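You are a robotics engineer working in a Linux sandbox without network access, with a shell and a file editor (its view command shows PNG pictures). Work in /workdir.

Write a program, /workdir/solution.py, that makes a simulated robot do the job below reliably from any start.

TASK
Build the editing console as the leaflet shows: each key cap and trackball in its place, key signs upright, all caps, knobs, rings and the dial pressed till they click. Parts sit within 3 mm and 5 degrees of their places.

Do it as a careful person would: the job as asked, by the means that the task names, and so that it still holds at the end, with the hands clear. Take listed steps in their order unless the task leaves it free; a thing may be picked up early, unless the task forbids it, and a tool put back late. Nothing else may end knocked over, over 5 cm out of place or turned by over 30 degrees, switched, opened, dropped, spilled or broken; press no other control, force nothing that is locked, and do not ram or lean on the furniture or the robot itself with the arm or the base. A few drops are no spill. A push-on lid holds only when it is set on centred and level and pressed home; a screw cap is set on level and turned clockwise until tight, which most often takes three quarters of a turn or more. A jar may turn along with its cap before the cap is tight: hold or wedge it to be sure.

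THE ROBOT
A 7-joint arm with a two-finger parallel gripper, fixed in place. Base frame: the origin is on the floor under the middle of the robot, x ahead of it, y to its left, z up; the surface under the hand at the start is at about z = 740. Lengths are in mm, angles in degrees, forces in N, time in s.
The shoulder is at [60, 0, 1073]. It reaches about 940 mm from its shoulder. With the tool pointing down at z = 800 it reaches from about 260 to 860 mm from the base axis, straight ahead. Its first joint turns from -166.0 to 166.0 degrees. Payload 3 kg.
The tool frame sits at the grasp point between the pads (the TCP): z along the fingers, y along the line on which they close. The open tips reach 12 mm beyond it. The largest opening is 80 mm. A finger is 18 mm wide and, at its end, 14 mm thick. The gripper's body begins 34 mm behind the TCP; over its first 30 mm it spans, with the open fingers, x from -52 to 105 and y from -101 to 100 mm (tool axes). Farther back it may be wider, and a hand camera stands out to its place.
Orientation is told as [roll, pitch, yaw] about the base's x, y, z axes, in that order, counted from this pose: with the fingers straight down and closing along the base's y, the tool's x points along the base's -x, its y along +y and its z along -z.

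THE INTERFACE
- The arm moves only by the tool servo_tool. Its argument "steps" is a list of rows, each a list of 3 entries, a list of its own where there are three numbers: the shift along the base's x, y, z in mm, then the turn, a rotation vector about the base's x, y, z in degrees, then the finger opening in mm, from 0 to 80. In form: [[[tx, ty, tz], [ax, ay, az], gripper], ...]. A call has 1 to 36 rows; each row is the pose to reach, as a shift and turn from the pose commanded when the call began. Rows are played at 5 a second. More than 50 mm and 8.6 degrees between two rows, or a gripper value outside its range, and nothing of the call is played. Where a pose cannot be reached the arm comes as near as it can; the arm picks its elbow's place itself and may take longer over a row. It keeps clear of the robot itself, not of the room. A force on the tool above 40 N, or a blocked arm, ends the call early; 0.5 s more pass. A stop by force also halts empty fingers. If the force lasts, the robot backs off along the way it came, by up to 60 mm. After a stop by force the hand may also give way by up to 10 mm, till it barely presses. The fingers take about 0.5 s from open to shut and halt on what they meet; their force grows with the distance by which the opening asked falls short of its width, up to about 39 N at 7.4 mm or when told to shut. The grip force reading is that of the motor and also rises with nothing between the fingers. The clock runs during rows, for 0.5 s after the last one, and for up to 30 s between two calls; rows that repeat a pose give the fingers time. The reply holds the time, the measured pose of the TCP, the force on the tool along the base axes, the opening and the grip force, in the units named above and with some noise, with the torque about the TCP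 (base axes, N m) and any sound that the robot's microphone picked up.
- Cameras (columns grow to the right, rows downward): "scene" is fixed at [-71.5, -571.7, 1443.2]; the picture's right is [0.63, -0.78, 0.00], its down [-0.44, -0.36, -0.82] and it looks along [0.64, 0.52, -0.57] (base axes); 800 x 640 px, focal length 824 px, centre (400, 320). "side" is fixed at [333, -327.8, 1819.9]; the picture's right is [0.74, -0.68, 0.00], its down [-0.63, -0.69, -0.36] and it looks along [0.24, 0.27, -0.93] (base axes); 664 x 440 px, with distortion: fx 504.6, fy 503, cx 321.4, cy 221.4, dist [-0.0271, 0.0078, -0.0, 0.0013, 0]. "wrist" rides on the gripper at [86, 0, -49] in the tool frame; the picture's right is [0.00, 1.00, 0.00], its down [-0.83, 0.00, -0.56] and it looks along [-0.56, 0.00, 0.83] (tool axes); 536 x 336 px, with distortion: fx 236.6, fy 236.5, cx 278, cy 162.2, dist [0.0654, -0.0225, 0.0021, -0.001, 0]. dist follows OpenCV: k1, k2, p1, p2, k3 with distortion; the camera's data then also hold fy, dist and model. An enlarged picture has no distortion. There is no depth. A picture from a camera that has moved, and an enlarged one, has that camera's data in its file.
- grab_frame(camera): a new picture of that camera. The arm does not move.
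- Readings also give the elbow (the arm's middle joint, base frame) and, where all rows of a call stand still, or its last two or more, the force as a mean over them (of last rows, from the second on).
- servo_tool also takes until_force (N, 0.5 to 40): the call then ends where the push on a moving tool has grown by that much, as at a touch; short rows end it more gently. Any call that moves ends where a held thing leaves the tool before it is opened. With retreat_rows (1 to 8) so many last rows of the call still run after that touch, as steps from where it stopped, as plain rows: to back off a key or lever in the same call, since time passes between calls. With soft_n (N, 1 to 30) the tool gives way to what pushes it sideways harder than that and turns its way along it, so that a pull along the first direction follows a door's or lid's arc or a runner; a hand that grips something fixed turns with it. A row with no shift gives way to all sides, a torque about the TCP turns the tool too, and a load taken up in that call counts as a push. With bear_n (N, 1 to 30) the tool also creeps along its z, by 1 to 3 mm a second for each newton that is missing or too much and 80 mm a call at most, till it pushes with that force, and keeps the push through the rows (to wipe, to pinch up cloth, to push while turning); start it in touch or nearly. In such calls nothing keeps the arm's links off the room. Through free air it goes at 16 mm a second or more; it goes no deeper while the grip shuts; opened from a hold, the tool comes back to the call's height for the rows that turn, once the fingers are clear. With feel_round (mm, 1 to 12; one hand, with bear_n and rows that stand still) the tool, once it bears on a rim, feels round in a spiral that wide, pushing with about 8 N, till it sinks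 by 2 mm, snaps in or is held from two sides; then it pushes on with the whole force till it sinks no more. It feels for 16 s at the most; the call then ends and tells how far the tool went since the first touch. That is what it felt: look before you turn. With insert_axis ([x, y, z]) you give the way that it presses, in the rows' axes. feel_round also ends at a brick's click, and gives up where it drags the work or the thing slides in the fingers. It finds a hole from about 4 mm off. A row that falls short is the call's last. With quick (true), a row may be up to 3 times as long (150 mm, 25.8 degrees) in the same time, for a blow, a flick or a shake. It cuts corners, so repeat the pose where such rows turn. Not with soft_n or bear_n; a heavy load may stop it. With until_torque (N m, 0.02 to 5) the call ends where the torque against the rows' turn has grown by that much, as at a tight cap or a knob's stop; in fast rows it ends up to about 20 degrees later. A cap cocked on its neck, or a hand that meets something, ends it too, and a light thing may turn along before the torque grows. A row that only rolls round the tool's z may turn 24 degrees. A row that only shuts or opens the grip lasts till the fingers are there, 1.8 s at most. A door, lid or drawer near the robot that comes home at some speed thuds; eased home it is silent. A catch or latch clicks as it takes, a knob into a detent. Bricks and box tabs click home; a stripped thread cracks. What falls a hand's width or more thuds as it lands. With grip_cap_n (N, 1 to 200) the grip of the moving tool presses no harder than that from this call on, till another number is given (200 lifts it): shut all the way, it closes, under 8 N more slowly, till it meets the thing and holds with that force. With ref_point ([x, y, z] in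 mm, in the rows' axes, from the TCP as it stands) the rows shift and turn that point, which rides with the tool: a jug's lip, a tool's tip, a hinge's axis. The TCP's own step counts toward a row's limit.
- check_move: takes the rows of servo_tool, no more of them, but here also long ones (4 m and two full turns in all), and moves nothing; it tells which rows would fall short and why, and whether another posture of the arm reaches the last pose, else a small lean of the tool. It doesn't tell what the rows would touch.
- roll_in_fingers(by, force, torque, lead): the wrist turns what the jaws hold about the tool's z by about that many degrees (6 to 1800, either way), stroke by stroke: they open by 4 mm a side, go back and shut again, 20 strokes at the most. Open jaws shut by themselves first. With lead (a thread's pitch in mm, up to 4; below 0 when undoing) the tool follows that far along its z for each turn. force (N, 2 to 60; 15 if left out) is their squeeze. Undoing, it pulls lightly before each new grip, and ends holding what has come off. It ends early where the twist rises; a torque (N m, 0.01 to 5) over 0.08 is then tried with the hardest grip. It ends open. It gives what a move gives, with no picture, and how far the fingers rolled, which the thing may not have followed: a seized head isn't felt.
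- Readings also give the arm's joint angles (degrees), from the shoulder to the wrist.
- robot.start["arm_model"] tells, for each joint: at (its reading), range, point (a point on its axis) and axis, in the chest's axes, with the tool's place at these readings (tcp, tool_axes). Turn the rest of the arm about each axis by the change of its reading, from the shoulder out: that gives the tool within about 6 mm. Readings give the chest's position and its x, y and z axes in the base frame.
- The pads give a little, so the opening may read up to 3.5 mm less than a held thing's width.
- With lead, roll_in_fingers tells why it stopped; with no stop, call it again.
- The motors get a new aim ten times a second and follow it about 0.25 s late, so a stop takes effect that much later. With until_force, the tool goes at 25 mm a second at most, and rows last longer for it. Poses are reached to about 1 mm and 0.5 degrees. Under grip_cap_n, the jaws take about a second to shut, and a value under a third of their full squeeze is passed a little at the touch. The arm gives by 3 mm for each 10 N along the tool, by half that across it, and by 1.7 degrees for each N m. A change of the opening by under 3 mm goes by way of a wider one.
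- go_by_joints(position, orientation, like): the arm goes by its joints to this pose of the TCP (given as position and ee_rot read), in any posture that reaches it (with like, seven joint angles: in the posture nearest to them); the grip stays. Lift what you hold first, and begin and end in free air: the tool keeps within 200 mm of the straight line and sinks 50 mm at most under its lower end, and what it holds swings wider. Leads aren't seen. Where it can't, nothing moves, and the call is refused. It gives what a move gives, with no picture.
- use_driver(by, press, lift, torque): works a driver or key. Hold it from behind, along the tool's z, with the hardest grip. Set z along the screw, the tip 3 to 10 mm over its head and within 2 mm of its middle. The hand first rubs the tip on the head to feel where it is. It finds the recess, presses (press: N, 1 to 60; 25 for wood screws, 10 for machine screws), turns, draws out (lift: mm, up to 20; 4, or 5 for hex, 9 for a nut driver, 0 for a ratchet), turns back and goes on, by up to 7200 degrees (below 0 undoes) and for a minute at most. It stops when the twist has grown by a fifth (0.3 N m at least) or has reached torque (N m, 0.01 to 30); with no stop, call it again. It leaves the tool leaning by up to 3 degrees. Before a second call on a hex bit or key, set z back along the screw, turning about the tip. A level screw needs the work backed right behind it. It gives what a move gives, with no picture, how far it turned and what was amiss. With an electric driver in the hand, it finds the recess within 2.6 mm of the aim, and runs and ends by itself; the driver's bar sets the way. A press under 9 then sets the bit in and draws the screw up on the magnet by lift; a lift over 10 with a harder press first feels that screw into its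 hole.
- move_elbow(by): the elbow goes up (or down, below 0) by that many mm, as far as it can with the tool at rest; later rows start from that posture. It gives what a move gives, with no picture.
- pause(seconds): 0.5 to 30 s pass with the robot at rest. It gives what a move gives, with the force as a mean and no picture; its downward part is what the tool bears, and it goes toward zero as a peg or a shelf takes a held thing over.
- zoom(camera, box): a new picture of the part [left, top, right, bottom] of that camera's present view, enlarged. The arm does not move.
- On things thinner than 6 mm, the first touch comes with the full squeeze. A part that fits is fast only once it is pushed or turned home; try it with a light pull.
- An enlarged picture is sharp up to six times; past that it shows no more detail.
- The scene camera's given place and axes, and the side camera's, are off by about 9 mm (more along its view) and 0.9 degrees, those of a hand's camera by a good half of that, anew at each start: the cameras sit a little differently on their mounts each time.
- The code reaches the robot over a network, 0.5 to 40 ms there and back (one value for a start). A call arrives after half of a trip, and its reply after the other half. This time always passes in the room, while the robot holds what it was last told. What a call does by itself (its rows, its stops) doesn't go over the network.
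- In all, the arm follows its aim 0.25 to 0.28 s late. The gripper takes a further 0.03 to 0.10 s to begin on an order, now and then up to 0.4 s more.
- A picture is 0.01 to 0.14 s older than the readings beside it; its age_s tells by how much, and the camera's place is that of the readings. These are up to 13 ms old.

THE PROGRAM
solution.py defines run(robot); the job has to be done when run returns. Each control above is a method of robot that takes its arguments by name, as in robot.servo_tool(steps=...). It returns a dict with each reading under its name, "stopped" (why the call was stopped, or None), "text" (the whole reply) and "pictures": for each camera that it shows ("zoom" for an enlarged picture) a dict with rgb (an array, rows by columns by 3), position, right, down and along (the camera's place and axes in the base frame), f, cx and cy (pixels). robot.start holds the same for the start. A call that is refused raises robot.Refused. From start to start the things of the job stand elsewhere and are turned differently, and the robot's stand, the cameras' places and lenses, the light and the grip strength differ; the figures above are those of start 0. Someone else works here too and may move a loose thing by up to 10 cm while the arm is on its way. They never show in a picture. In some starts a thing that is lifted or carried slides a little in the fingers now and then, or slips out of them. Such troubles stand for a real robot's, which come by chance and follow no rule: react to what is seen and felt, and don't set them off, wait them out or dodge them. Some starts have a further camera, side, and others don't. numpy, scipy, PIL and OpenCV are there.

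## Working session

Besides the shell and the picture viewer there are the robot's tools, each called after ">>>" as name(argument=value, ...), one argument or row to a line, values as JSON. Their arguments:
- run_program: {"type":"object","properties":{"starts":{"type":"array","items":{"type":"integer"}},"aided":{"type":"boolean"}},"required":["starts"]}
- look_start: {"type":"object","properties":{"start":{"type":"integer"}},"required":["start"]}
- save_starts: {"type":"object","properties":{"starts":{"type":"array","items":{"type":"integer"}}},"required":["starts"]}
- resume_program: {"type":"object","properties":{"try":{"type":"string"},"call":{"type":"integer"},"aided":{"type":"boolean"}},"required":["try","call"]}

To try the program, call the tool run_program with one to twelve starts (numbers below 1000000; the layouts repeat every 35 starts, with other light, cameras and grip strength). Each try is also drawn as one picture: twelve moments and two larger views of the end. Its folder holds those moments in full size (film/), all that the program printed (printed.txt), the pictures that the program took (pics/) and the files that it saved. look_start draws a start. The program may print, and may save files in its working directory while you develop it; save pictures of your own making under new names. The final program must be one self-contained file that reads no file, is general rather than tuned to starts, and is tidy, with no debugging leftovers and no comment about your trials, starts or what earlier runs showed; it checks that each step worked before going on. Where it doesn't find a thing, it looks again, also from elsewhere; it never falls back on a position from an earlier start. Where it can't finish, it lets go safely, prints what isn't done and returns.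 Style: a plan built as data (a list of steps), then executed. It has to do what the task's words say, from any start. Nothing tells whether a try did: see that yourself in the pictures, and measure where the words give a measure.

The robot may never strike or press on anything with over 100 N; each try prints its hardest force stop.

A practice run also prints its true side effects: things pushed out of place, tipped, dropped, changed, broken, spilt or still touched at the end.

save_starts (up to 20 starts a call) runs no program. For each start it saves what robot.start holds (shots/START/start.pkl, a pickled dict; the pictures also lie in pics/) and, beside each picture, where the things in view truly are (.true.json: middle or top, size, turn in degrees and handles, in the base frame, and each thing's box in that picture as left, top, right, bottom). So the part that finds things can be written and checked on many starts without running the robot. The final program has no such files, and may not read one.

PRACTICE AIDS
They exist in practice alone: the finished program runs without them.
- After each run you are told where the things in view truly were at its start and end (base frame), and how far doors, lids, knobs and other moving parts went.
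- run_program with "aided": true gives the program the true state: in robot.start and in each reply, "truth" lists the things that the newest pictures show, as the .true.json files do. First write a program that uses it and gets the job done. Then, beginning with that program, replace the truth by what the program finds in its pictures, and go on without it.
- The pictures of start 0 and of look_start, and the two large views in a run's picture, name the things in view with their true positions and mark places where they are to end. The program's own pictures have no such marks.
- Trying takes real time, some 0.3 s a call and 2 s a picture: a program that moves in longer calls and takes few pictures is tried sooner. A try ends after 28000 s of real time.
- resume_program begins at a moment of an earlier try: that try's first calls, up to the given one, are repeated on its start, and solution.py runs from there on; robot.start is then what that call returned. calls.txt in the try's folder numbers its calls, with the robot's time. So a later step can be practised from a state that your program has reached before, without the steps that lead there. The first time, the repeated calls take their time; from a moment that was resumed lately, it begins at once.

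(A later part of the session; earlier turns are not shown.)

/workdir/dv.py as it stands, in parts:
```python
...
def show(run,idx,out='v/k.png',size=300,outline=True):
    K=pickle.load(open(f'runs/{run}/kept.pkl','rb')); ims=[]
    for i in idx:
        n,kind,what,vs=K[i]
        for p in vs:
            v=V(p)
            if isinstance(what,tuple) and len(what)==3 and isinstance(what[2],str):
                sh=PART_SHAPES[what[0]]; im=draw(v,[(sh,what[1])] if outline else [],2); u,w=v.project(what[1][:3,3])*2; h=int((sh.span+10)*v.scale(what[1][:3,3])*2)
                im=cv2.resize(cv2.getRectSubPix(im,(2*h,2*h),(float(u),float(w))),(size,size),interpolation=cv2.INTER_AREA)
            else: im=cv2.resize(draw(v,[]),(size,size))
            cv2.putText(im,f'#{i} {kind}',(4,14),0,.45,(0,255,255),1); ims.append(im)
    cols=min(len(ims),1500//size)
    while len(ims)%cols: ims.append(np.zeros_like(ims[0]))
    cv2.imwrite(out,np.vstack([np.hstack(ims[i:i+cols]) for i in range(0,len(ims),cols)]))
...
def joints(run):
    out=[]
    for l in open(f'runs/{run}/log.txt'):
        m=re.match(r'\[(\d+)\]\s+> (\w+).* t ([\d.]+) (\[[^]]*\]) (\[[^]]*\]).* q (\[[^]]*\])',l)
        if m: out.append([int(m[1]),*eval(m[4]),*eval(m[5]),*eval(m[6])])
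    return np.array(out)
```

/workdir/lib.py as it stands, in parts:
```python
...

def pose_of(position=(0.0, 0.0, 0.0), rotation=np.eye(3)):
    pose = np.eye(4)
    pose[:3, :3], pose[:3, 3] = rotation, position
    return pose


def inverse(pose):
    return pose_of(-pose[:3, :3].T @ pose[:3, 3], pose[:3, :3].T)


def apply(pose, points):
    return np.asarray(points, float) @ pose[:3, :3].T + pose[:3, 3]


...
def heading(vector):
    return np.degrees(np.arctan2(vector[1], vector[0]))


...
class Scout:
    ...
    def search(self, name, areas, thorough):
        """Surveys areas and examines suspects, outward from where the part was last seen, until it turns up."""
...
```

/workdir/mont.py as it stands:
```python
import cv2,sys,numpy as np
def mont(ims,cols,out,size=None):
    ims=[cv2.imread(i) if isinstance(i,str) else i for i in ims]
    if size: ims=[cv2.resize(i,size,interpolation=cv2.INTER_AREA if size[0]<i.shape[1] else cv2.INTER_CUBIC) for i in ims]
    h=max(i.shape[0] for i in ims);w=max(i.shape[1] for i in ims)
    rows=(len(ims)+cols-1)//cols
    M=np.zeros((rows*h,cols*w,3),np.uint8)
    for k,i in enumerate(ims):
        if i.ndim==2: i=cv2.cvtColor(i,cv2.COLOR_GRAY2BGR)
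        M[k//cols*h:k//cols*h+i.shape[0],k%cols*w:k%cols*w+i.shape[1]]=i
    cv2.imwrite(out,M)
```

```bash
cd /workdir; cat pm.py; cat off.py; head -3 runs/036_start163/calls.txt | cut -c1-300; grep -n -i "left the\|thud" runs/036_start163/calls.txt | cut -c1-260; ls runs/036_start163/pics | wc -l
```

```text
import cv2,numpy as np,glob,sys
run,a,b=sys.argv[1],int(sys.argv[2]),int(sys.argv[3])
fs=sorted(glob.glob(f'runs/{run}/pics/*_zoom.png'))
fs=[f for f in fs if a<=int(f.split('/')[-1][:3])<=b][:30]
ims=[]
for f in fs:
    im=cv2.imread(f); s=250/max(im.shape[:2]); im=cv2.resize(im,None,fx=s,fy=s,interpolation=cv2.INTER_AREA); o=np.zeros((160,250,3),np.uint8); im=im[:160,:250]; o[:im.shape[0],:im.shape[1]]=im
    cv2.putText(o,f.split('/')[-1][:3],(4,14),0,.5,(0,255,255),1); ims.append(o)
while len(ims)%6: ims.append(ims[0]*0)
cv2.imwrite('v/k.png',np.vstack([np.hstack(ims[i:i+6]) for i in range(0,len(ims),6)]))
from dv import *
import types,os
def pic(run,n):
    p=json.load(open(f'runs/{run}/pics/{n:03d}_zoom.json')); p['rgb']=cv2.imread(f'runs/{run}/pics/{n:03d}_zoom.png')[...,::-1].copy(); return p
def nums(run): return sorted(int(os.path.basename(f).split('_')[0]) for f in glob.glob(f'runs/{run}/pics/*_zoom.png'))
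def camera_for(run,green,yaw):
    frame=pose_of((*green,740.),turn_z(yaw))@pose_of((-71,-135,0))
    cam=HandCamera.__new__(HandCamera); cam.arm=types.SimpleNamespace(frame=frame); cam.base_shift,cam.base_turn,cam.correction=np.zeros(3),np.eye(3),np.eye(4)
    S=[];offset=np.eye(4)
    for n in nums(run)[1:10]:
        p=pic(run,n); view=View(p,inverse(offset)@cam.given_pose(p)@cam.correction); slip=match_bars(view,16.)[1]
        px=[(b,x) for b in COLOUR_BARS if (x:=bar_pixel(view,slip,b)) is not None]
        if len(px)>=4: S.append((p,*map(np.array,zip(*px)))); cam.correction,offset,e=adjust(cam,S)
    cam.arm.frame=frame@offset
    return lambda n:(lambda p:View(p,cam.given_pose(p)@cam.correction,SCREENS))(pic(run,n))
1 8.0 s servo_tool
2 8.0 s zoom
3 10.0 s servo_tool
496
```

View /workdir/runs/036_start163/film.png

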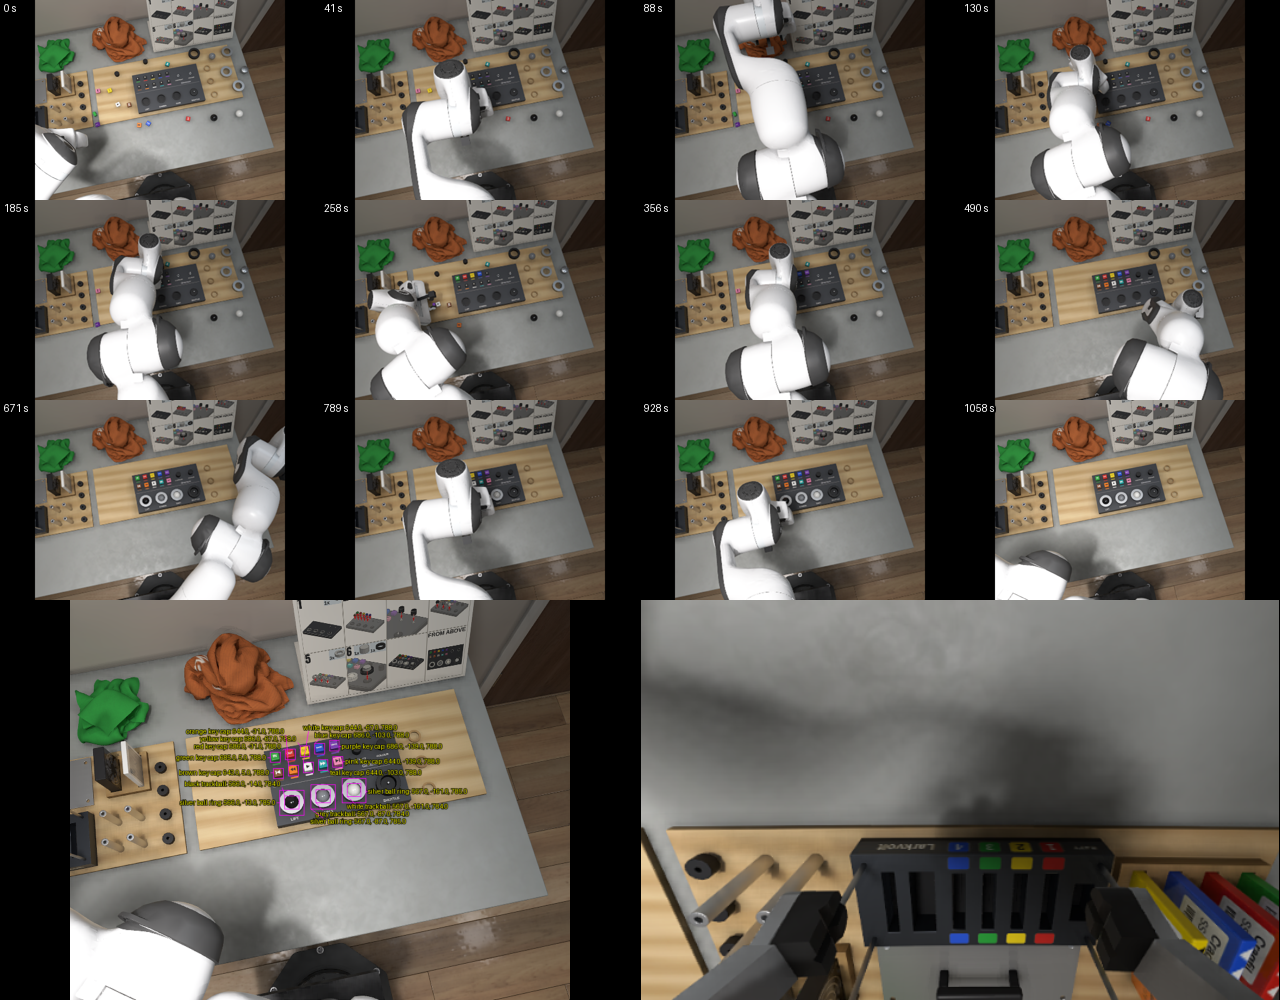

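```bash
cd /workdir && awk '$4=="zoom"||$4=="grab_frame"{n++} $2>=640 && $2<=715 {printf "%s:%s:%s%s  ",$1,$2,substr($4,1,5),($4=="zoom"?"#"n:"")}' runs/036_start163/calls.txt; echo; ls runs/036_start163/pics | sed -n '1,6p;$p'
```

```text
489:640.0:servo  490:640.0:zoom#138  491:641.8:servo  492:641.8:zoom#139  493:647.6:servo  494:648.6:servo  495:649.5:servo  496:649.5:zoom#140  497:651.5:servo  498:652.9:servo  499:655.3:servo  500:655.3:zoom#141  501:656.6:servo  502:658.5:servo  503:660.4:servo  504:661.5:servo  505:662.7:servo  506:663.9:servo  507:663.9:zoom#142  508:666.4:servo  509:666.4:zoom#143  510:668.0:servo  511:668.0:zoom#144  512:671.2:check  513:672.5:servo  514:673.5:servo  515:674.4:servo  516:674.4:zoom#145  517:676.4:servo  518:677.8:servo  519:679.7:servo  520:680.6:servo  521:683.3:servo  522:683.3:zoom#146  523:685.3:servo  524:685.3:zoom#147  525:694.7:servo  526:694.7:zoom#148  527:696.4:servo  528:696.4:zoom#149  529:705.1:servo  530:705.1:zoom#150  531:707.1:servo  532:707.1:zoom#151  533:712.2:servo  534:712.2:zoom#152  535:714.1:servo  536:714.1:zoom#153  
000_scene.json
000_scene.png
000_side.json
000_side.png
000_wrist.json
000_wrist.png
812_zoom.png
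```

```bash
cd /workdir && ls runs/036_start163/pics/*_zoom.png | sed -n '142,149p'; python3 - <<E
import cv2,glob,numpy as np,json
fs=sorted(glob.glob('runs/036_start163/pics/*_zoom.png'))[142:148]
ims=[]
for f in fs:
    im=cv2.imread(f); s=500/max(im.shape[:2]); im=cv2.resize(im,None,fx=s,fy=s,interpolation=cv2.INTER_AREA); o=np.zeros((340,500,3),np.uint8); im=im[:340]; o[:im.shape[0],:im.shape[1]]=im
    cv2.putText(o,f.split('/')[-1][:3],(4,14),0,.5,(0,255,255),1); ims.append(o); j=json.load(open(f[:-3]+'json')); print(f[-12:],j['position'],j['along'])
cv2.imwrite('v/k.png',np.vstack([np.hstack(ims[:3]),np.hstack(ims[3:])]))
E
```

```text
runs/036_start163/pics/554_zoom.png
runs/036_start163/pics/556_zoom.png
runs/036_start163/pics/558_zoom.png
runs/036_start163/pics/564_zoom.png
runs/036_start163/pics/570_zoom.png
runs/036_start163/pics/572_zoom.png
runs/036_start163/pics/574_zoom.png
runs/036_start163/pics/576_zoom.png
556_zoom.png [548.2, -435.5, 909.6] [0.5662, 0.0086, -0.8242]
558_zoom.png [523.0, -592.1, 907.7] [0.4839, 0.2819, -0.8284]
564_zoom.png [563.0, -566.6, 833.8] [0.49, 0.2723, -0.828]
570_zoom.png [492.9, -262.7, 1135.5] [0.4106, -0.0022, -0.9118]
572_zoom.png [480.3, -520.0, 1130.6] [0.4389, 0.0053, -0.8985]
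574_zoom.png [565.8, -464.1, 1134.2] [0.6277, -0.0045, -0.7785]
```

View /workdir/v/k.png

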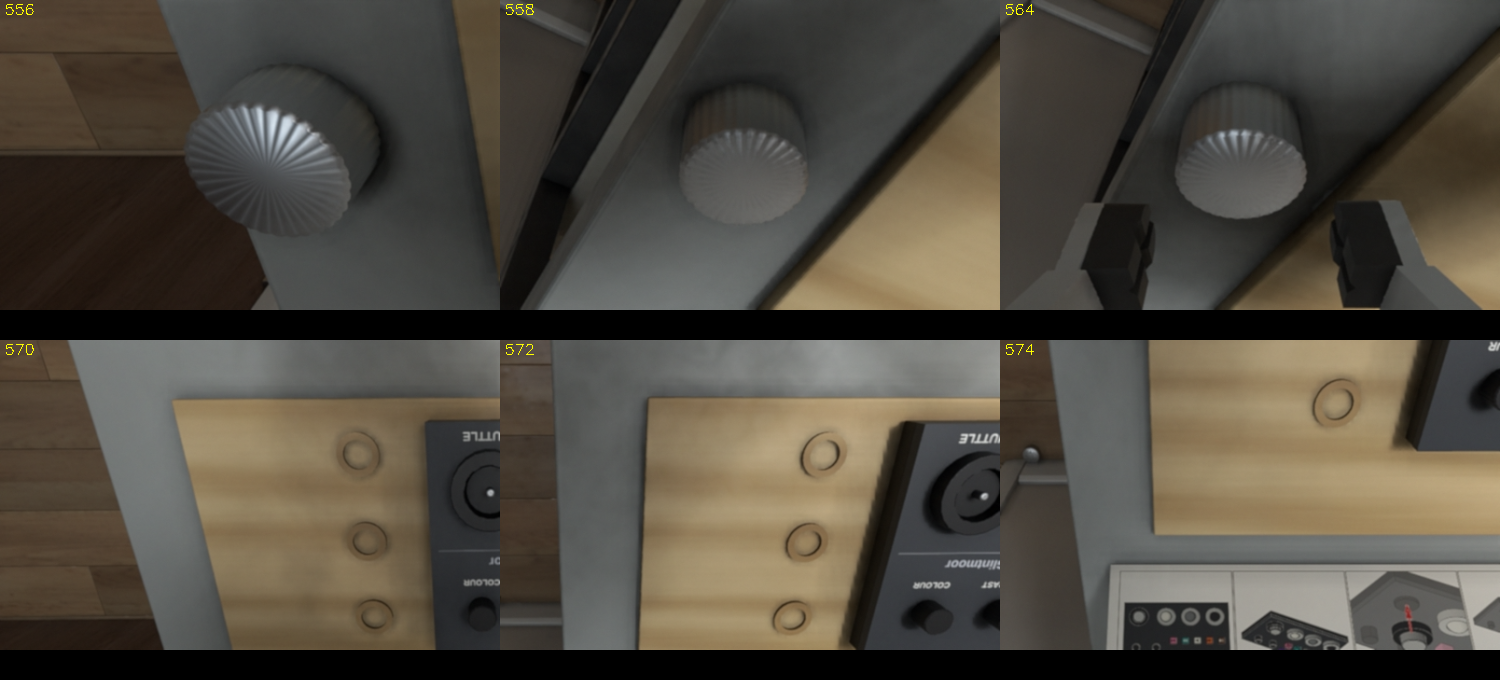

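```bash
cd /workdir && cat > solution.py <<'E'
def run(robot):
    r=robot.start
    print({k:v for k,v in r.items() if k not in('pictures','text','arm_model','chest axes','chest position')})
E
```

```text
(no output)
```

>>> resume_program(
  try="036_start163",
  call=519,
)

```text
start 163: the program ran to its end; ended at 680 s after 0 calls; force stops 0; side effects: console jog on the floor; picture: runs/037_start163/film.png
truly, at the start (base frame, mm): black trackball middle [432.0, -311.0, 757.0], turned -150.0 degrees; grey trackball middle [737.0, -381.0, 766.0], turned -24.0 degrees; white trackball middle [428.0, -433.0, 757.0], turned -115.0 degrees; green key cap middle [562.0, 235.0, 750.0], turned -147.0 degrees; red key cap middle [453.0, -193.0, 746.0], turned -23.0 degrees; yellow key cap middle [663.0, 149.0, 755.0], turned 10.0 degrees; blue key cap middle [468.0, -5.0, 746.0], turned 47.0 degrees; purple key cap middle [509.0, 229.0, 751.0], turned 93.0 degrees; brown key cap middle [573.0, 68.0, 755.0], turned 3.0 degrees; orange key cap middle [469.0, 38.0, 746.0], turned 75.0 degrees; white key cap middle [585.0, 120.0, 755.0], turned -75.0 degrees; teal key cap middle [743.0, -154.0, 755.0], turned -31.0 degrees; pink key cap middle [672.0, 205.0, 755.0], turned -179.0 degrees; silver ball ring middle [561.0, -467.0, 756.0], turned -176.0 degrees; silver ball ring middle [645.0, -430.0, 756.0], turned -90.0 degrees; silver ball ring middle [750.0, -464.0, 756.0], turned 29.0 degrees
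truly, at the end (base frame, mm): black trackball middle [566.0, -14.0, 784.0], turned -150.0 degrees; grey trackball middle [567.0, -87.0, 784.0], turned -24.0 degrees; white trackball middle [567.0, -161.0, 784.0], turned -116.0 degrees; green key cap middle [685.0, 5.0, 788.0], turned -90.0 degrees; red key cap middle [686.0, -31.0, 788.0], turned -90.0 degrees; yellow key cap middle [686.0, -67.0, 788.0], turned -90.0 degrees; blue key cap middle [686.0, -103.0, 788.0], turned -90.0 degrees; purple key cap middle [686.0, -139.0, 788.0], turned -90.0 degrees; brown key cap middle [643.0, 5.0, 788.0], turned -90.0 degrees; orange key cap middle [644.0, -31.0, 788.0], turned -91.0 degrees; white key cap middle [644.0, -67.0, 788.0], turned -89.0 degrees; teal key cap middle [644.0, -103.0, 788.0], turned -90.0 degrees; pink key cap middle [644.0, -139.0, 788.0], turned -90.0 degrees; silver ball ring middle [566.0, -13.0, 785.0], turned -175.0 degrees; silver ball ring middle [567.0, -87.0, 785.0], turned -75.0 degrees; silver ball ring middle [567.0, -161.0, 785.0], turned 15.0 degrees
{'stopped': 'stopped in row 7: the held thing left the tool; the commanded pose is now the measured one', 't': 679.7, 'position': [609.1, -392.2, 831.5], 'ee_rot': [-0.6, -0.4, 29.2], 'wrist_force': [1.3, 0.0, 1.0], 'ft_torque': [-0.04, 0.12, -0.02], 'grip_width': 0.0, 'grasp_force': 31.6, 'joint angles': [-36.1, 39.3, 0.6, 98.3, -0.4, 41.7, -64.5], 'elbow': [275.0, -154.8, 1266.0], "joints allow a turn about the tool's z of": [210.0, -170.0], 'heard': 'thud, thud', 'stopped in row 7': 'the held thing left the tool; the commanded pose is now the measured one'}
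```

```bash
cd /workdir && cp /tmp/final_B.py solution.py; grep -h -B2 "left the tool" runs/0*/log.txt | grep "   >" | cut -c1-200 | tail -40
```

```text
[526]    > servo_tool 15 [ 71.5 461.   63. ]  t 640.30 [625.4, -182.0, 840.1] [-0.5, -7.2, 30.5] F [2.4, 7.2, 1.2] w 0.00 19.00 stopped in row 8: the held thing left the tool; the commanded pose is no
[316]    > servo_tool 7 [  0.4   0.1 -23.3] {'until_force': 5.0} t 427.30 [435.1, 335.8, 754.3] [-0.2, 0.1, 66.7] F [0.3, 0.0, 0.0] w 28.80 0.00 q [-80.3, -49.2, 128.8, 128.0, 69.0, 38.9, -69.9]  
[317]    > servo_tool 1 [0. 0. 0.]  t 428.20 [435.1, 335.8, 754.3] [-0.2, 0.1, 66.7] F [0.7, -0.2, 0.0] w 19.60 38.20 q [-80.3, -49.2, 128.8, 127.9, 69.0, 38.9, -69.9]  {'mean force': [0.44, -0.29, 0.
[318]    > servo_tool 24 [ 208.8 -189.    72.7]  t 430.40 [490.4, 284.8, 841.0] [0.1, 0.1, 24.6] F [0.9, -0.8, -0.7] w 0.00 29.30 q [-77.0, -47.0, 112.0, 129.2, 62.4, 50.1, -31.8] stopped in row 9: th
[88]    > servo_tool 7 [ -0.5  -0.4 -21.5] {'until_force': 5.0} t 126.30 [771.3, -79.8, 761.7] [0.1, 0.4, 137.2] F [0.4, 0.5, 0.4] w 29.40 0.10 q [-148.4, -72.3, 126.0, 79.0, 62.1, 60.2, -171.3]  
[89]    > servo_tool 1 [0. 0. 0.]  t 127.30 [772.0, -79.2, 761.8] [0.1, 0.4, 137.2] F [-0.3, -0.1, -0.6] w 19.60 33.10 q [-148.4, -72.3, 126.0, 78.7, 62.0, 60.3, -171.2]  {'mean force': [0.14, -0.06, 
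[90]    > servo_tool 22 [-61.4  70.8  78.1]  t 131.10 [732.0, -34.0, 839.7] [-0.5, -0.3, 32.2] F [-1.1, 0.7, 0.5] w 0.10 23.80 q [-131.4, -68.5, 112.0, 93.8, 68.4, 67.7, -69.0] stopped in row 17: the 
[229]    > servo_tool 1 [0. 0. 0.]  t 298.40 [453.7, -29.4, 753.3] [-0.2, 0.0, 65.0] F [0.6, -0.4, 0.6] w 19.40 32.70 q [5.2, 22.0, -4.9, 153.1, 19.9, 5.1, -84.2]  {'mean force': [-0.06, -0.23, 0.19]}
[230]    > check every row is in reach
[231]    > servo_tool 23 [190.3  46.6  72.6]  t 303.10 [628.9, 13.5, 839.8] [-0.5, 0.1, -77.5] F [0.8, 1.0, -1.6] w 0.00 23.20 q [35.7, 29.6, -33.8, 121.7, 27.4, 36.8, 60.3] stopped in row 21: the hel
[312]    > servo_tool 7 [  5.7   1.9 -21.4] {'until_force': 5.0} t 405.00 [489.5, 205.3, 761.5] [-15.6, -0.4, 113.2] F [-0.9, 0.7, -0.1] w 28.30 0.00 q [26.6, 28.1, -1.2, 147.1, -1.5, -10.8, -86.0]  
[313]    > servo_tool 1 [0. 0. 0.]  t 406.00 [489.4, 205.3, 761.5] [-15.6, -0.4, 113.2] F [0.4, -0.2, -0.2] w 21.90 32.50 q [26.6, 28.1, -1.2, 147.1, -1.5, -10.8, -86.0]  {'mean force': [-0.04, -0.01,
[314]    > servo_tool 22 [ 123.7 -235.7   78.2]  t 408.50 [525.8, 131.3, 836.4] [-7.3, -9.1, 62.6] F [0.4, -0.1, 0.3] w 0.00 22.60 q [25.5, 14.3, -6.8, 146.9, 19.2, 7.7, -61.8] stopped in row 10: the 
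[445]    > servo_tool 1 [0. 0. 0.]  t 559.20 [764.4, -415.1, 761.0] [0.2, -30.2, -44.9] F [0.2, -0.2, -0.3] w 52.90 41.90 q [-17.8, 67.3, -16.1, 72.1, 12.6, 13.6, 12.9]  {'mean force': [0.08, -0.12, -
[446]    > check every row is in reach
[447]    > servo_tool 19 [-179.6  100.    28.7]  t 561.10 [721.1, -393.6, 839.7] [-3.3, -22.3, -20.2] F [0.2, -1.4, -0.3] w 0.00 29.00 q [-27.6, 47.6, -3.4, 90.0, 8.0, 20.0, -15.5] stopped in row 7: t
[170]    > servo_tool 7 [  0.1   0.6 -22.5] {'until_force': 5.0} t 217.90 [520.1, 131.3, 755.6] [0.2, 0.0, -66.9] F [0.3, 0.4, 0.0] w 28.30 0.10 q [26.8, 27.8, -8.1, 138.5, 15.7, 14.2, 71.2]  
[171]    > servo_tool 1 [0. 0. 0.]  t 218.80 [520.2, 131.3, 755.6] [0.2, 0.0, -66.9] F [0.0, 0.1, -0.4] w 19.00 33.80 q [26.8, 27.8, -8.1, 138.5, 15.8, 14.2, 71.2]  {'mean force': [-0.1, 0.06, -0.1]}
[172]    > servo_tool 13 [224.2 -26.3  72.7]  t 222.10 [745.0, 105.1, 827.4] [-0.3, 0.7, 0.3] F [0.7, -0.5, -1.1] w 0.00 23.20 q [10.6, 43.2, -2.1, 91.4, 1.8, 46.1, 7.5] stopped in row 13: the held th
[397]    > servo_tool 1 [0. 0. 0.]  t 515.70 [806.6, -376.3, 766.0] [0.1, 17.7, 149.9] F [-1.2, 1.3, -1.1] w 54.40 36.80 q [-38.5, 75.8, 23.0, 49.9, -32.2, 41.1, -164.0]  {'mean force': [-0.13, 0.06, 
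[398]    > check every row is in reach
[399]    > servo_tool 13 [-192.4  342.1   60. ]  t 517.70 [734.4, -241.8, 842.3] [-0.3, 18.4, 144.1] F [2.0, 3.1, 2.1] w 0.00 25.90 q [-39.1, 42.9, 20.7, 99.0, -39.9, 26.8, -136.0] stopped in row 7: t
[230]    > servo_tool 7 [  0.2   0.7 -22.9] {'until_force': 5.0} t 300.20 [536.1, 240.6, 754.5] [-0.4, 0.0, 31.3] F [0.5, -0.5, -0.5] w 28.90 0.10 q [27.8, 32.4, -0.8, 128.1, 0.1, 19.5, -4.3]  
[231]    > servo_tool 1 [0. 0. 0.]  t 301.20 [536.1, 240.5, 754.6] [-0.4, 0.0, 30.8] F [0.1, 0.6, 0.0] w 19.60 22.40 q [27.9, 32.4, -0.9, 128.1, 0.2, 19.5, -3.9]  {'mean force': [0.06, 0.03, 0.22]}
[232]    > servo_tool 19 [ 250.  -280.3   72.7]  t 304.20 [691.9, 65.2, 839.6] [-0.3, 0.3, -44.3] F [0.6, -1.0, -1.4] w 0.30 17.20 q [22.7, 34.6, -17.7, 107.4, 15.4, 40.7, 40.4] stopped in row 13: the
[794]    > servo_tool 1 [0. 0. 0.]  t 1035.40 [425.0, -7.0, 756.0] [-0.1, 5.7, -0.2] F [0.4, -0.5, 0.1] w 54.40 39.80 q [-17.8, 19.6, 11.5, 155.0, -22.0, 12.2, 15.3]  {'mean force': [0.24, -0.27, -0.1
[795]    > check every row is in reach
[796]    > servo_tool 10 [142.6  19.7  69. ]  t 1037.30 [500.5, 4.2, 838.8] [-0.3, 5.7, -24.7] F [0.0, 0.6, -0.3] w 0.10 27.40 q [-23.0, 11.4, 21.9, 145.1, -4.5, 29.7, 27.5] stopped in row 7: the held
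[286]    > servo_tool 7 [  0.    0.4 -23.6] {'until_force': 5.0} t 427.50 [574.0, 67.3, 763.6] [0.0, -0.3, -86.9] F [-1.5, 0.3, -0.3] w 29.20 0.10 q [20.2, 30.3, -10.6, 131.1, 15.1, 19.7, 83.6]  
[287]    > servo_tool 1 [0. 0. 0.]  t 428.40 [574.0, 67.3, 763.7] [0.0, -0.2, -86.9] F [0.8, 0.6, -0.1] w 19.40 19.60 q [20.2, 30.3, -10.6, 131.1, 15.1, 19.7, 83.6]  {'mean force': [-0.29, -0.21, 0.57
[288]    > servo_tool 23 [ 44.1 -39.7  63.3]  t 431.00 [588.1, 54.2, 825.9] [-0.4, 0.0, -32.6] F [-0.1, -0.7, -0.1] w 0.00 15.80 q [11.4, 21.8, -5.2, 130.9, 3.4, 27.7, 36.3] stopped in row 11: the hel
[291]    > servo_tool 1 [0. 0. 0.]  t 404.30 [419.5, 114.6, 753.3] [0.0, 0.0, 67.1] F [0.4, -0.6, -0.7] w 19.30 29.30 q [19.9, 20.6, -0.8, 156.6, 5.8, 2.7, -53.8]  {'mean force': [0.13, -0.04, 0.28]}
[292]    > check every row is in reach
[293]    > servo_tool 23 [224.6 -30.7  72.7]  t 409.50 [641.8, 84.5, 826.4] [-0.3, 0.3, -88.8] F [-0.4, 0.7, -0.1] w 0.00 22.40 q [39.2, 33.1, -30.8, 117.4, 28.5, 36.9, 77.9] stopped in row 23: the he
[365]    > servo_tool 7 [  0.1  -0.5 -22. ] {'until_force': 5.0} t 520.00 [556.7, 243.4, 763.8] [-0.1, -0.3, 29.5] F [0.3, -0.9, 0.1] w 28.30 0.00 q [33.8, 33.2, -6.7, 124.4, 9.3, 22.6, -9.9]  
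[366]    > servo_tool 1 [0. 0. 0.]  t 520.90 [556.7, 243.4, 763.8] [-0.1, -0.3, 29.5] F [-0.1, -1.3, -0.2] w 19.60 29.00 q [33.8, 33.2, -6.7, 124.5, 9.3, 22.6, -9.9]  {'mean force': [-0.13, 0.13, 0.23
[367]    > servo_tool 18 [  87.4 -197.1   63.7]  t 524.90 [636.1, 61.3, 827.7] [0.0, 0.3, -80.5] F [-0.5, -0.3, 0.5] w 0.10 19.50 q [37.4, 31.8, -30.8, 119.5, 28.0, 35.8, 67.7] stopped in row 18: the 
[607]    > servo_tool 1 [0. 0. 0.]  t 949.90 [517.2, 593.1, 774.4] [15.4, -0.1, 25.6] F [0.1, -0.2, 1.6] w 19.60 27.70 q [54.8, 56.6, -5.9, 77.7, 28.3, 42.3, 5.8]  {'mean force': [-0.23, 0.54, 2.24]}
[608]    > check every row is in reach
[609]    > servo_tool 22 [-237.8 -165.2    9. ]  t 951.10 [519.0, 593.8, 816.2] [15.9, -0.7, 25.5] F [1.6, 1.5, 3.9] w 0.00 21.10 q [54.5, 51.9, -5.7, 79.8, 27.1, 44.0, 6.7] stopped in row 3: the held
```

```bash
cd /workdir && python3 - <<E
from dv import *
for f in sorted(glob.glob('runs/0*/log.txt')):
    L=open(f).read().split('\n')
    for i,l in enumerate(L):
        if 'left the tool' in l and '   >' in l:
            try:
                K=pickle.load(open(f.replace('log.txt','kept.pkl'),'rb')); fr=[k[2][0] for k in K if k[1]=='frame'][0]
            except Exception as e: continue
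            P=lambda l:(lambda m:(float(m[1]),apply(inverse(fr),eval(m[2])),eval(m[3])))(re.search(r' t ([\d.]+) (\[[^]]*\]) (\[[^]]*\])',l))
            t,p,r=P(l); j=i-1
            while 'servo_tool' not in L[j]: j-=1
            t0,p0,r0=P(L[j])
            k=i
            while '] is <' not in L[k] and k>0: k-=1
            nm=re.search(r'is <(.*?) \[',L[k]); nm=nm and nm[1]
            nx=[x for x in L[i:] if f'] is <{nm} [' in x]
            print(f[5:-8],nm,'from',p0.round(0),'stop',p.round(0),'yaw',round(r[2]-heading(fr[:,0])),'dt',round(t-t0,1),re.findall(r"'heard': '[^']*'",l),'->',nx and re.search(r'\[[^]]*\] tilt \d+',nx[0])[0])
E
```

```text
021_start26 knob from [-169.  214.   16.] stop [-166.  212.  100.] yaw 20 dt 3.6 [] -> [-176.6  145.6   11.7] tilt 91
021_start26 ball ring from [-119. -344.   21.] stop [ -90. -152.  100.] yaw 30 dt 2.1 [] -> [-124.5 -289.6   13.5] tilt 13
023_start40 teal cap from [-180.  216.   14.] stop [-124.  165.  101.] yaw 25 dt 2.2 [] -> [-200.3  192.6    6.6] tilt 0
023_start47 red cap from [157.   1.  22.] stop [117.  46. 100.] yaw 32 dt 3.8 [] -> [130.3  33.4  15.5] tilt 0
025_start47 orange cap from [-161.   51.   14.] stop [ 14.  94. 100.] yaw -78 dt 4.7 [] -> [-31.7  83.2  43.4] tilt 0
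025_start47 pink cap from [-126.  285.   22.] stop [-89. 211.  97.] yaw 63 dt 2.5 [] -> [-187.   254.    10.2] tilt 89
026_start52 ball ring from [ 150. -385.   21.] stop [ 106. -363.  100.] yaw -20 dt 1.9 [] -> [ 152.4 -389.4    7.5] tilt 0
026_start57 brown cap from [-195.  161.   15.] stop [ 30. 135.  87.] yaw 0 dt 3.3 [] -> [-52.4 152.5  44.9] tilt 11
026_start60 ball ring from [ 142. -296.   26.] stop [  69. -162.  103.] yaw 144 dt 2.0 [] -> [ 146.  -295.3   16.5] tilt 0
028_start41 purple cap from [-179.  270.   14.] stop [-23.  95.  99.] yaw -44 dt 3.0 [] -> [-95.2 175.9  15.5] tilt 0
028_start65 ball ring from [-190.   23.   16.] stop [-115.   34.   99.] yaw -25 dt 1.9 [] -> [-199.2   44.6    7.5] tilt 0
029_start58 brown cap from [-41. 197.  23.] stop [-27. 184.  86.] yaw -33 dt 2.6 [] -> [-51.  225.   15.5] tilt 180
031_start70 white cap from [-196.   95.   14.] stop [27. 65. 87.] yaw -89 dt 5.2 [] -> [-22.2  68.8  43.6] tilt 0
031_start70 teal cap from [-59. 223.  24.] stop [21. 41. 88.] yaw -80 dt 4.0 [] -> [-4.2 99.6 42.9] tilt 0
034_start83 knob from [120.  84.  34.] stop [122.  83.  76.] yaw -19 dt 1.2 [] -> [121.1  89.2  20.7] tilt 89
```

```bash
cd /workdir; grep -h "   >" runs/02[5-9]*/log.txt runs/03*/log.txt | grep -o "stopped[^{]*" | sed 's/[0-9.]\+/N/g' | cut -c1-130 | sort | uniq -c | sort -rn | head; ls runs/036_start172; python3 - <<E
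import re
L=[l.split() for l in open('/workdir/runs/036_start172/calls.txt')]
print(len(L),set(len(l) for l in L))
E
```

```text
    846 stopped in row N: the force on the tool changed by as much as was asked; the commanded pose now lies on the row's line, as far alo
    122 stopped in row N: it sank and bears again, or is held from two sides; the commanded pose is now the measured one 
     11 stopped in row N: the held thing left the tool; the commanded pose is now the measured one 
      8 stopped in row N: the force on the tool passed its limit at N N (the readings are from after the stop); the commanded pose is now 
calls.txt
film
film.png
pics
printed.txt
solution.py
482 {4}
```

```bash
cd /workdir && for f in $(grep -l "passed its limit" runs/02[5-9]*/log.txt runs/03*/log.txt); do echo == $f; grep -B4 "passed its limit" $f | sed 's/ q \[[^]]*\]//; s/stopped in row/row/; s/the force on the tool//' | cut -c1-190; done
```

```text
== runs/025_start11/log.txt
[426]    > servo_tool 2 [ 0.3  1.1 -0.1]  t 550.20 [222.3, 484.7, 775.8] [-0.2, 0.0, -35.3] F [-0.2, 0.2, 0.0] w 28.60 0.10  
[427] sees teal cap [0.19 0.15 0.  ] 0.61 0.93 #91
[427] sign ('teal cap', 'teal cap') [0.98 0.  ] [-0.15  0.  ]
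[428]    > servo_tool 7 [ -0.2  -0.1 -22.1] {'until_force': 5.0} t 552.20 [220.9, 484.0, 752.2] [-0.2, 0.0, -35.3] F [-1.0, -0.7, 0.7] w 28.60 0.00  
[429]    > servo_tool 1 [0. 0. 0.]  t 552.90 [221.1, 482.7, 752.4] [0.1, -0.1, -35.2] F [-0.2, -1.3, 6.0] w 25.10 0.50 row 1:  passed its limit at 40 N (the readings are from after the stop)
== runs/025_start36/log.txt
[414]    > servo_tool 3 [  1.2  -3.1 -18.5]  t 522.50 [567.7, 34.1, 805.5] [-0.1, 0.2, 45.1] F [-0.2, 0.6, -1.0] w 54.10 34.50  
[415]    > servo_tool 2 [-0.9  0.7  0.5]  t 523.40 [566.8, 34.7, 806.2] [-0.1, 0.2, 44.6] F [0.3, 0.0, -0.6] w 54.10 35.00  
[416]    > servo_tool 7 [  0.    0.1 -18.2] {'until_force': 5.0} t 525.50 [566.7, 34.6, 791.0] [0.0, -0.3, 45.0] F [-0.4, 1.8, -0.6] w 53.90 34.80 row 7:  changed by as much as was asked; th
[416] touch [-0.11 -0.17  0.  ]
[417]    > servo_tool 7 [0. 0. 0.] {'bear_n': 15.0, 'insert_axis': [0.0, 0.0, -1.0]} t 527.20 [566.9, 34.7, 790.2] [0.0, -0.2, 45.1] F [-2.4, -0.1, 2.7] w 53.10 30.80 row 7:  passed its limi
== runs/025_start45/log.txt
[68]    > servo_tool 2 [ 2.   1.4 -9.4]  t 102.80 [427.1, 190.1, 776.9] [0.2, -0.2, 10.3] F [1.2, 0.7, 0.6] w 29.10 0.10  
[69]    > servo_tool 2 [-0.8 -1.1 -0.7]  t 103.70 [426.4, 189.5, 776.0] [-0.1, 0.2, 10.8] F [-0.4, 0.6, 0.2] w 29.10 0.10  
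[70] sees green cap [-0.26 -0.01  0.  ] 0.06 0.84 #12
[70] sign ('green cap', 'green cap') [0.95 0.  ] [-0.16  0.  ]
[71]    > servo_tool 7 [ -0.1  -0.5 -22.8] {'until_force': 5.0} t 106.00 [427.0, 188.7, 752.5] [0.2, -0.1, 10.3] F [0.8, 0.0, -0.2] w 29.10 0.10 row 7:  passed its limit at 40 N (the reading
== runs/026_start53/log.txt
[301]    > servo_tool 1 [0. 0. 0.]  t 391.20 [767.8, 88.8, 762.6] [0.0, 5.5, 151.2] F [0.2, 0.3, -0.1] w 19.70 32.10  {'mean force': [0.13, 0.16, 0.1]}
[302]    > servo_tool 14 [-317.7  256.2   11.3]  t 394.60 [450.8, 344.5, 774.4] [0.0, 6.3, 139.8] F [0.1, -0.4, -0.4] w 19.70 32.30  
[302] aside [-165.  225.    0.] True (np.float64(6.000000001056275), 0.0, np.float64(0.0)) (array([-3.86, -4.6 ,  0.  ]), np.float64(139.99999999806988))
[303]    > servo_tool 5 [ -0.7   0.5 -17.5] {'until_force': 4.0} t 396.20 [449.8, 345.0, 757.4] [0.0, 6.3, 139.8] F [-0.3, -1.1, 0.2] w 19.70 32.10  
[304]    > servo_tool 7 [ 0.3  0.  -5.5] {'until_force': 3.0} t 398.20 [450.0, 346.0, 753.2] [0.0, 5.6, 140.3] F [-1.0, 0.1, -0.6] w 19.70 31.60 row 7:  passed its limit at 40 N (the reading
== runs/026_start60/log.txt
[260] FELT [ 0.04  3.25 -1.77] row 2: it sank and bears again, or is held from two sides; the commanded pose is now the measured one
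[261]    > servo_tool 7 [0. 0. 0.] {'bear_n': 15.0, 'insert_axis': [0.0, 0.0, -1.0]} t 352.70 [694.2, -89.7, 794.2] [-0.5, 3.6, 90.4] F [-6.9, -0.2, 14.5] w 19.60 37.00  {'mean force': [-6.3
[262]    > servo_tool 3 [0. 0. 0.] {'bear_n': 3.0, 'insert_axis': [0.0, 0.0, -1.0]} t 353.90 [694.2, -89.6, 794.2] [-0.4, 3.5, 90.4] F [0.1, -0.1, 2.4] w 19.60 37.40  {'mean force': [-2.32, 
[262] pressed True [ 0.04  3.25 -1.77]
[263]    > servo_tool 1 [0. 0. 1.]  t 354.70 [693.9, -88.9, 793.9] [-0.2, 3.4, 90.4] F [-0.8, 0.5, -0.3] w 25.50 0.20 row 1:  passed its limit at 40 N (the readings are from after the stop);
== runs/028_start68/log.txt
[555]    > servo_tool 2 [-3.4 -4.1 -8.3]  t 745.10 [392.5, -480.5, 814.8] [0.2, 0.4, -74.9] F [0.0, 0.2, 0.6] w 43.10 0.00  
[556]    > servo_tool 2 [ 0.6  0.6 -0.1]  t 746.00 [391.9, -479.4, 815.0] [0.3, -0.1, -75.4] F [0.0, 0.1, -0.3] w 43.10 0.10  
[557]    > servo_tool 2 [ 1.2 -0.5 -0.3]  t 747.00 [393.2, -479.9, 815.0] [-0.3, -0.2, -74.9] F [0.1, 0.1, -0.5] w 43.10 0.00  
[558] sees black ball [-0.18 -0.13  0.  ] 0.00 0.57 #133
[559]    > servo_tool 7 [ -0.1   0.  -23.3] {'until_force': 5.0} t 749.10 [394.4, -479.7, 793.3] [-0.3, -0.1, -74.9] F [0.2, 0.1, -0.6] w 43.10 0.00 row 7:  passed its limit at 40 N (the rea
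== runs/034_start79/log.txt
[575] grasp [ 0.   0.  18.5] pitch 4.13 (array([-16.69, -31.9 ,   0.  ]), np.float64(-27.61543381647899)) 32.00
[576]    > servo_tool 2 [ -1.4   0.9 -10.9]  t 966.00 [554.1, -30.9, 817.0] [0.1, -36.1, -27.9] F [0.1, -0.6, -0.2] w 31.50 0.00  
[577]    > servo_tool 7 [ -0.2   0.2 -22. ] {'until_force': 5.0} t 967.90 [552.7, -30.7, 795.4] [0.1, -36.0, -27.5] F [0.0, 0.8, 1.7] w 31.60 0.30  
[578]    > servo_tool 1 [0. 0. 0.]  t 968.90 [552.6, -30.8, 796.0] [0.1, -36.0, -27.5] F [-0.9, 0.8, 2.3] w 0.10 26.50  {'mean force': [-1.1, 0.63, 2.19]}
[579]    > servo_tool 1 [0. 0. 0.]  t 969.60 [552.6, -30.0, 796.2] [0.1, -36.0, -27.4] F [0.2, 0.1, 0.3] w 11.70 0.10 row 1:  passed its limit at 40 N (the readings are from after the stop);
== runs/034_start80/log.txt
[595] in hand [ 0.   -0.35  0.03] 0.0 s=0.77; [ 0.01 -0.36  0.01] 0.3 s=0.77;  #143
[596]    > servo_tool 3 [ -2.8  -2.1 -17.5]  t 932.70 [613.6, 86.2, 807.4] [0.0, -0.3, 0.4] F [0.4, -0.9, -0.9] w 54.00 30.50  {'heard': 'snap'}
[597]    > servo_tool 7 [  0.2   0.6 -18. ] {'until_force': 5.0} t 933.70 [613.6, 86.2, 807.2] [0.0, -0.3, 0.4] F [-1.0, -0.3, 2.4] w 53.80 30.80 row 2:  changed by as much as was asked; the
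[597] touch [-0.22 -0.58 14.85]
[598]    > servo_tool 2 [0. 0. 0.] {'bear_n': 9.0, 'insert_axis': [0.0, 0.0, -1.0], 'feel_round': 4.0} t 946.70 [610.0, 85.6, 807.6] [0.2, -0.6, 0.1] F [-0.2, -0.4, -0.2] w 52.60 27.50 row 2
[598] FELT [-3.82 -1.18 15.25] row 2:  passed its limit at 40 N (the readings are from after the stop); the commanded pose is now the measured one
```

```bash
cd /workdir && ls runs/036_start140/film; cat > endv.py <<'E'
import cv2,numpy as np,glob,sys
# for each try: crop of the last scene frame round the console + the program's last close view
ims=[]
for d in sorted(glob.glob(f'runs/{sys.argv[1]}_start*')):
    big=cv2.imread(d+'/film.png')[600:1000,70:570]
    m=(big[...,0]>200)&(big[...,2]>200)&(big[...,1]<110); ys,xs=np.nonzero(m)
    last=cv2.imread(sorted(f for f in glob.glob(d+'/film/*') )[int(sys.argv[2]) if len(sys.argv)>2 else -1]); s=last.shape[1]/500
    c=((np.median(xs)+22)*s,(np.median(ys)+2)*s)
    a=cv2.resize(cv2.getRectSubPix(last,(int(190*s),int(126*s)),c),(500,330),interpolation=cv2.INTER_CUBIC)
    cv2.putText(a,d[-3:],(4,18),0,.7,(0,255,255),2); ims.append(a)
while len(ims)%3: ims.append(ims[0]*0)
cv2.imwrite('v/k.png',np.vstack([np.hstack(ims[i:i+3]) for i in range(0,len(ims),3)]))
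E
python3 endv.py 036 2>&1 | tail -3
```

```text
00_0s.png
01_27s.png
02_67s.png
03_97s.png
04_124s.png
05_173s.png
06_218s.png
07_303s.png
08_374s.png
09_462s.png
10_641s.png
11_712s.png
```

View /workdir/v/k.png

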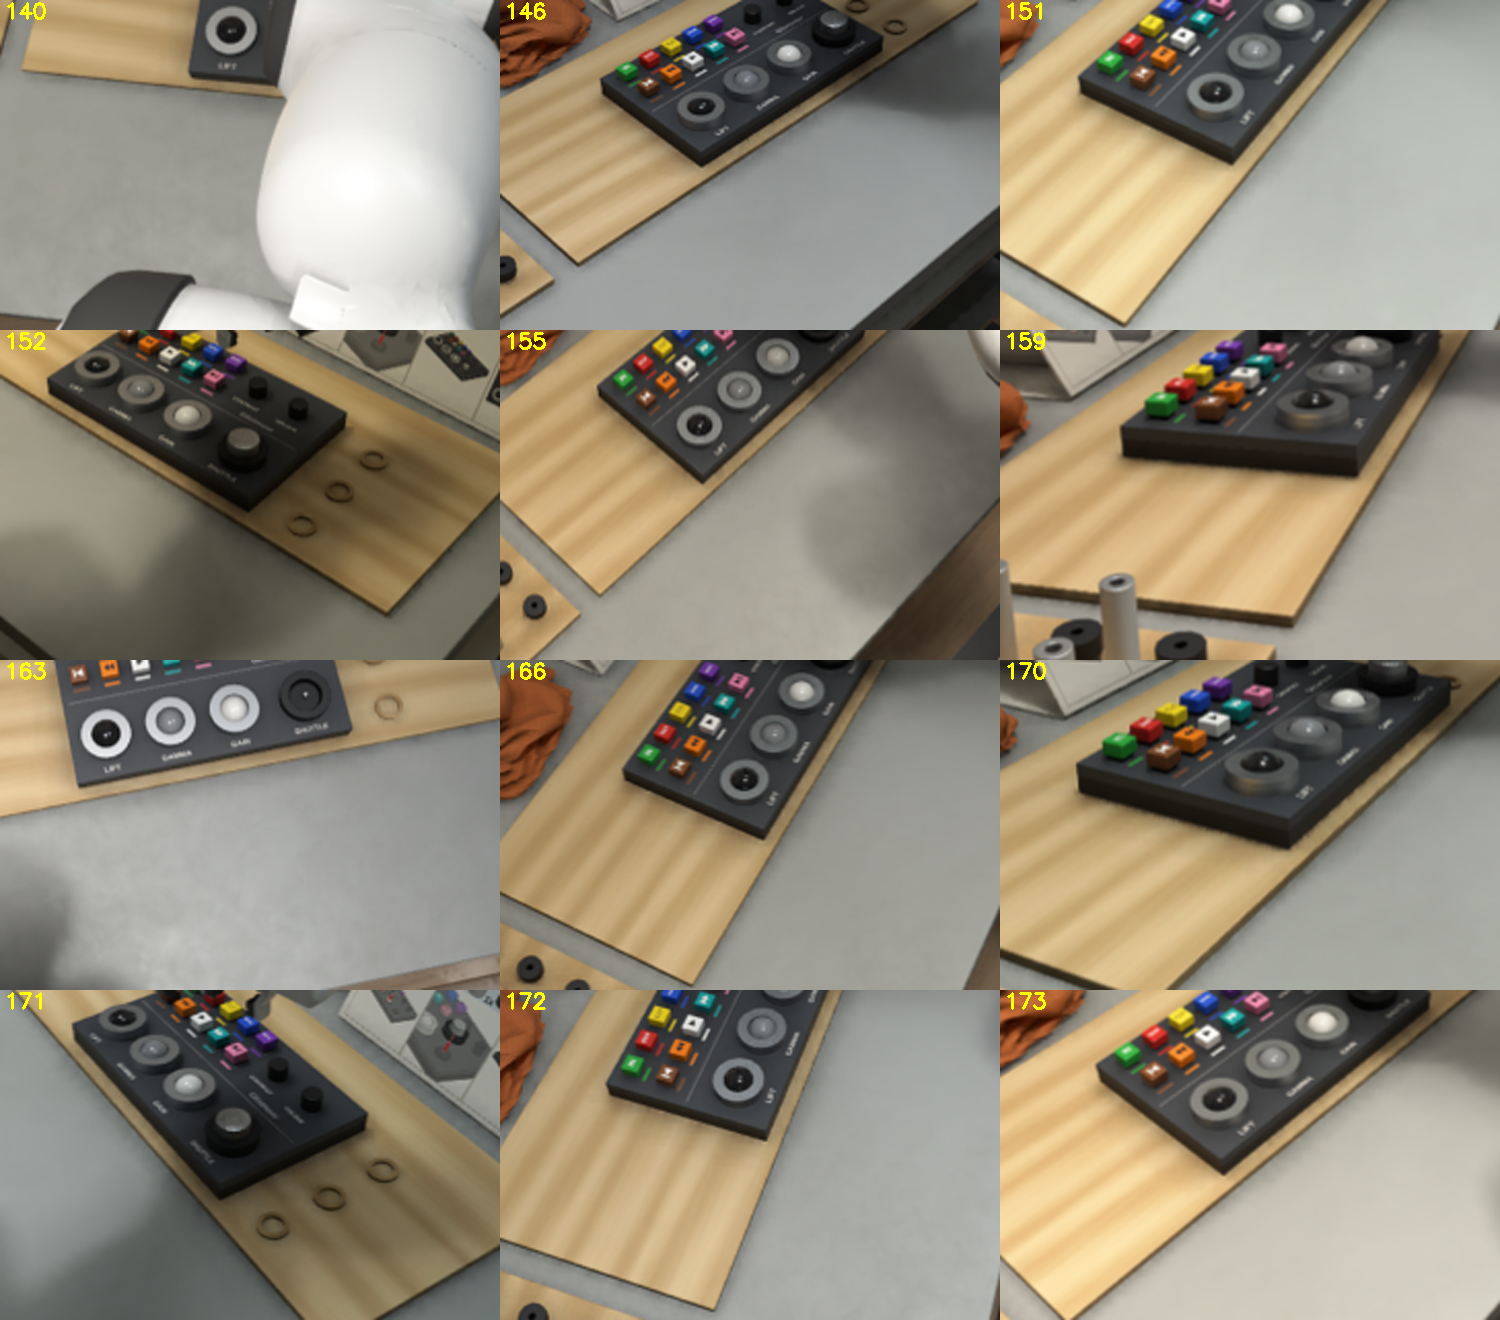

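```bash
cd /workdir && cat > endv.py <<'E'
import cv2,numpy as np,glob,sys,json
# for each try: crop of the last scene frame round the console, and the wrist view at the end
ims=[]
def hit(f,z):
    j=json.load(open(f[:-3]+'json')); h,w=cv2.imread(f).shape[:2]
    r=np.array(j['along'])+(w/2-j['cx'])/j['f']*np.array(j['right'])+(h/2-j['cy'])/j['f']*np.array(j['down']); p=np.array(j['position']); return p+r*(z-p[2])/r[2]
for d in sorted(glob.glob(f'runs/{sys.argv[1]}_start*')):
    Z=sorted(glob.glob(d+'/pics/*_zoom.png'),key=lambda f:int(f.split('/')[-1].split('_')[0]))
    a,b=hit(Z[5],777),hit(Z[-1],794); P=.42*a+.58*b if np.linalg.norm(a-b)<300 else a
    j=json.load(open(d+'/pics/000_scene.json')); last=cv2.imread(sorted(glob.glob(d+'/film/*'))[-1]); k=last.shape[1]/cv2.imread(d+'/pics/000_scene.png').shape[1]
    q=np.array([j['right'],j['down'],j['along']])@(P-j['position']); c=k*(q[:2]/q[2]*j['f']+(j['cx'],j['cy'])); s=k*j['f']/q[2]
    im=cv2.resize(cv2.getRectSubPix(last,(int(400*s),int(264*s)),tuple(c)),(500,330),interpolation=cv2.INTER_CUBIC)
    cv2.putText(im,d[-3:],(4,18),0,.7,(0,255,255),2); ims.append(im)
while len(ims)%3: ims.append(ims[0]*0)
cv2.imwrite('v/k.png',np.vstack([np.hstack(ims[i:i+3]) for i in range(0,len(ims),3)]))
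E
python3 endv.py 036
```

```text
(no output)
```

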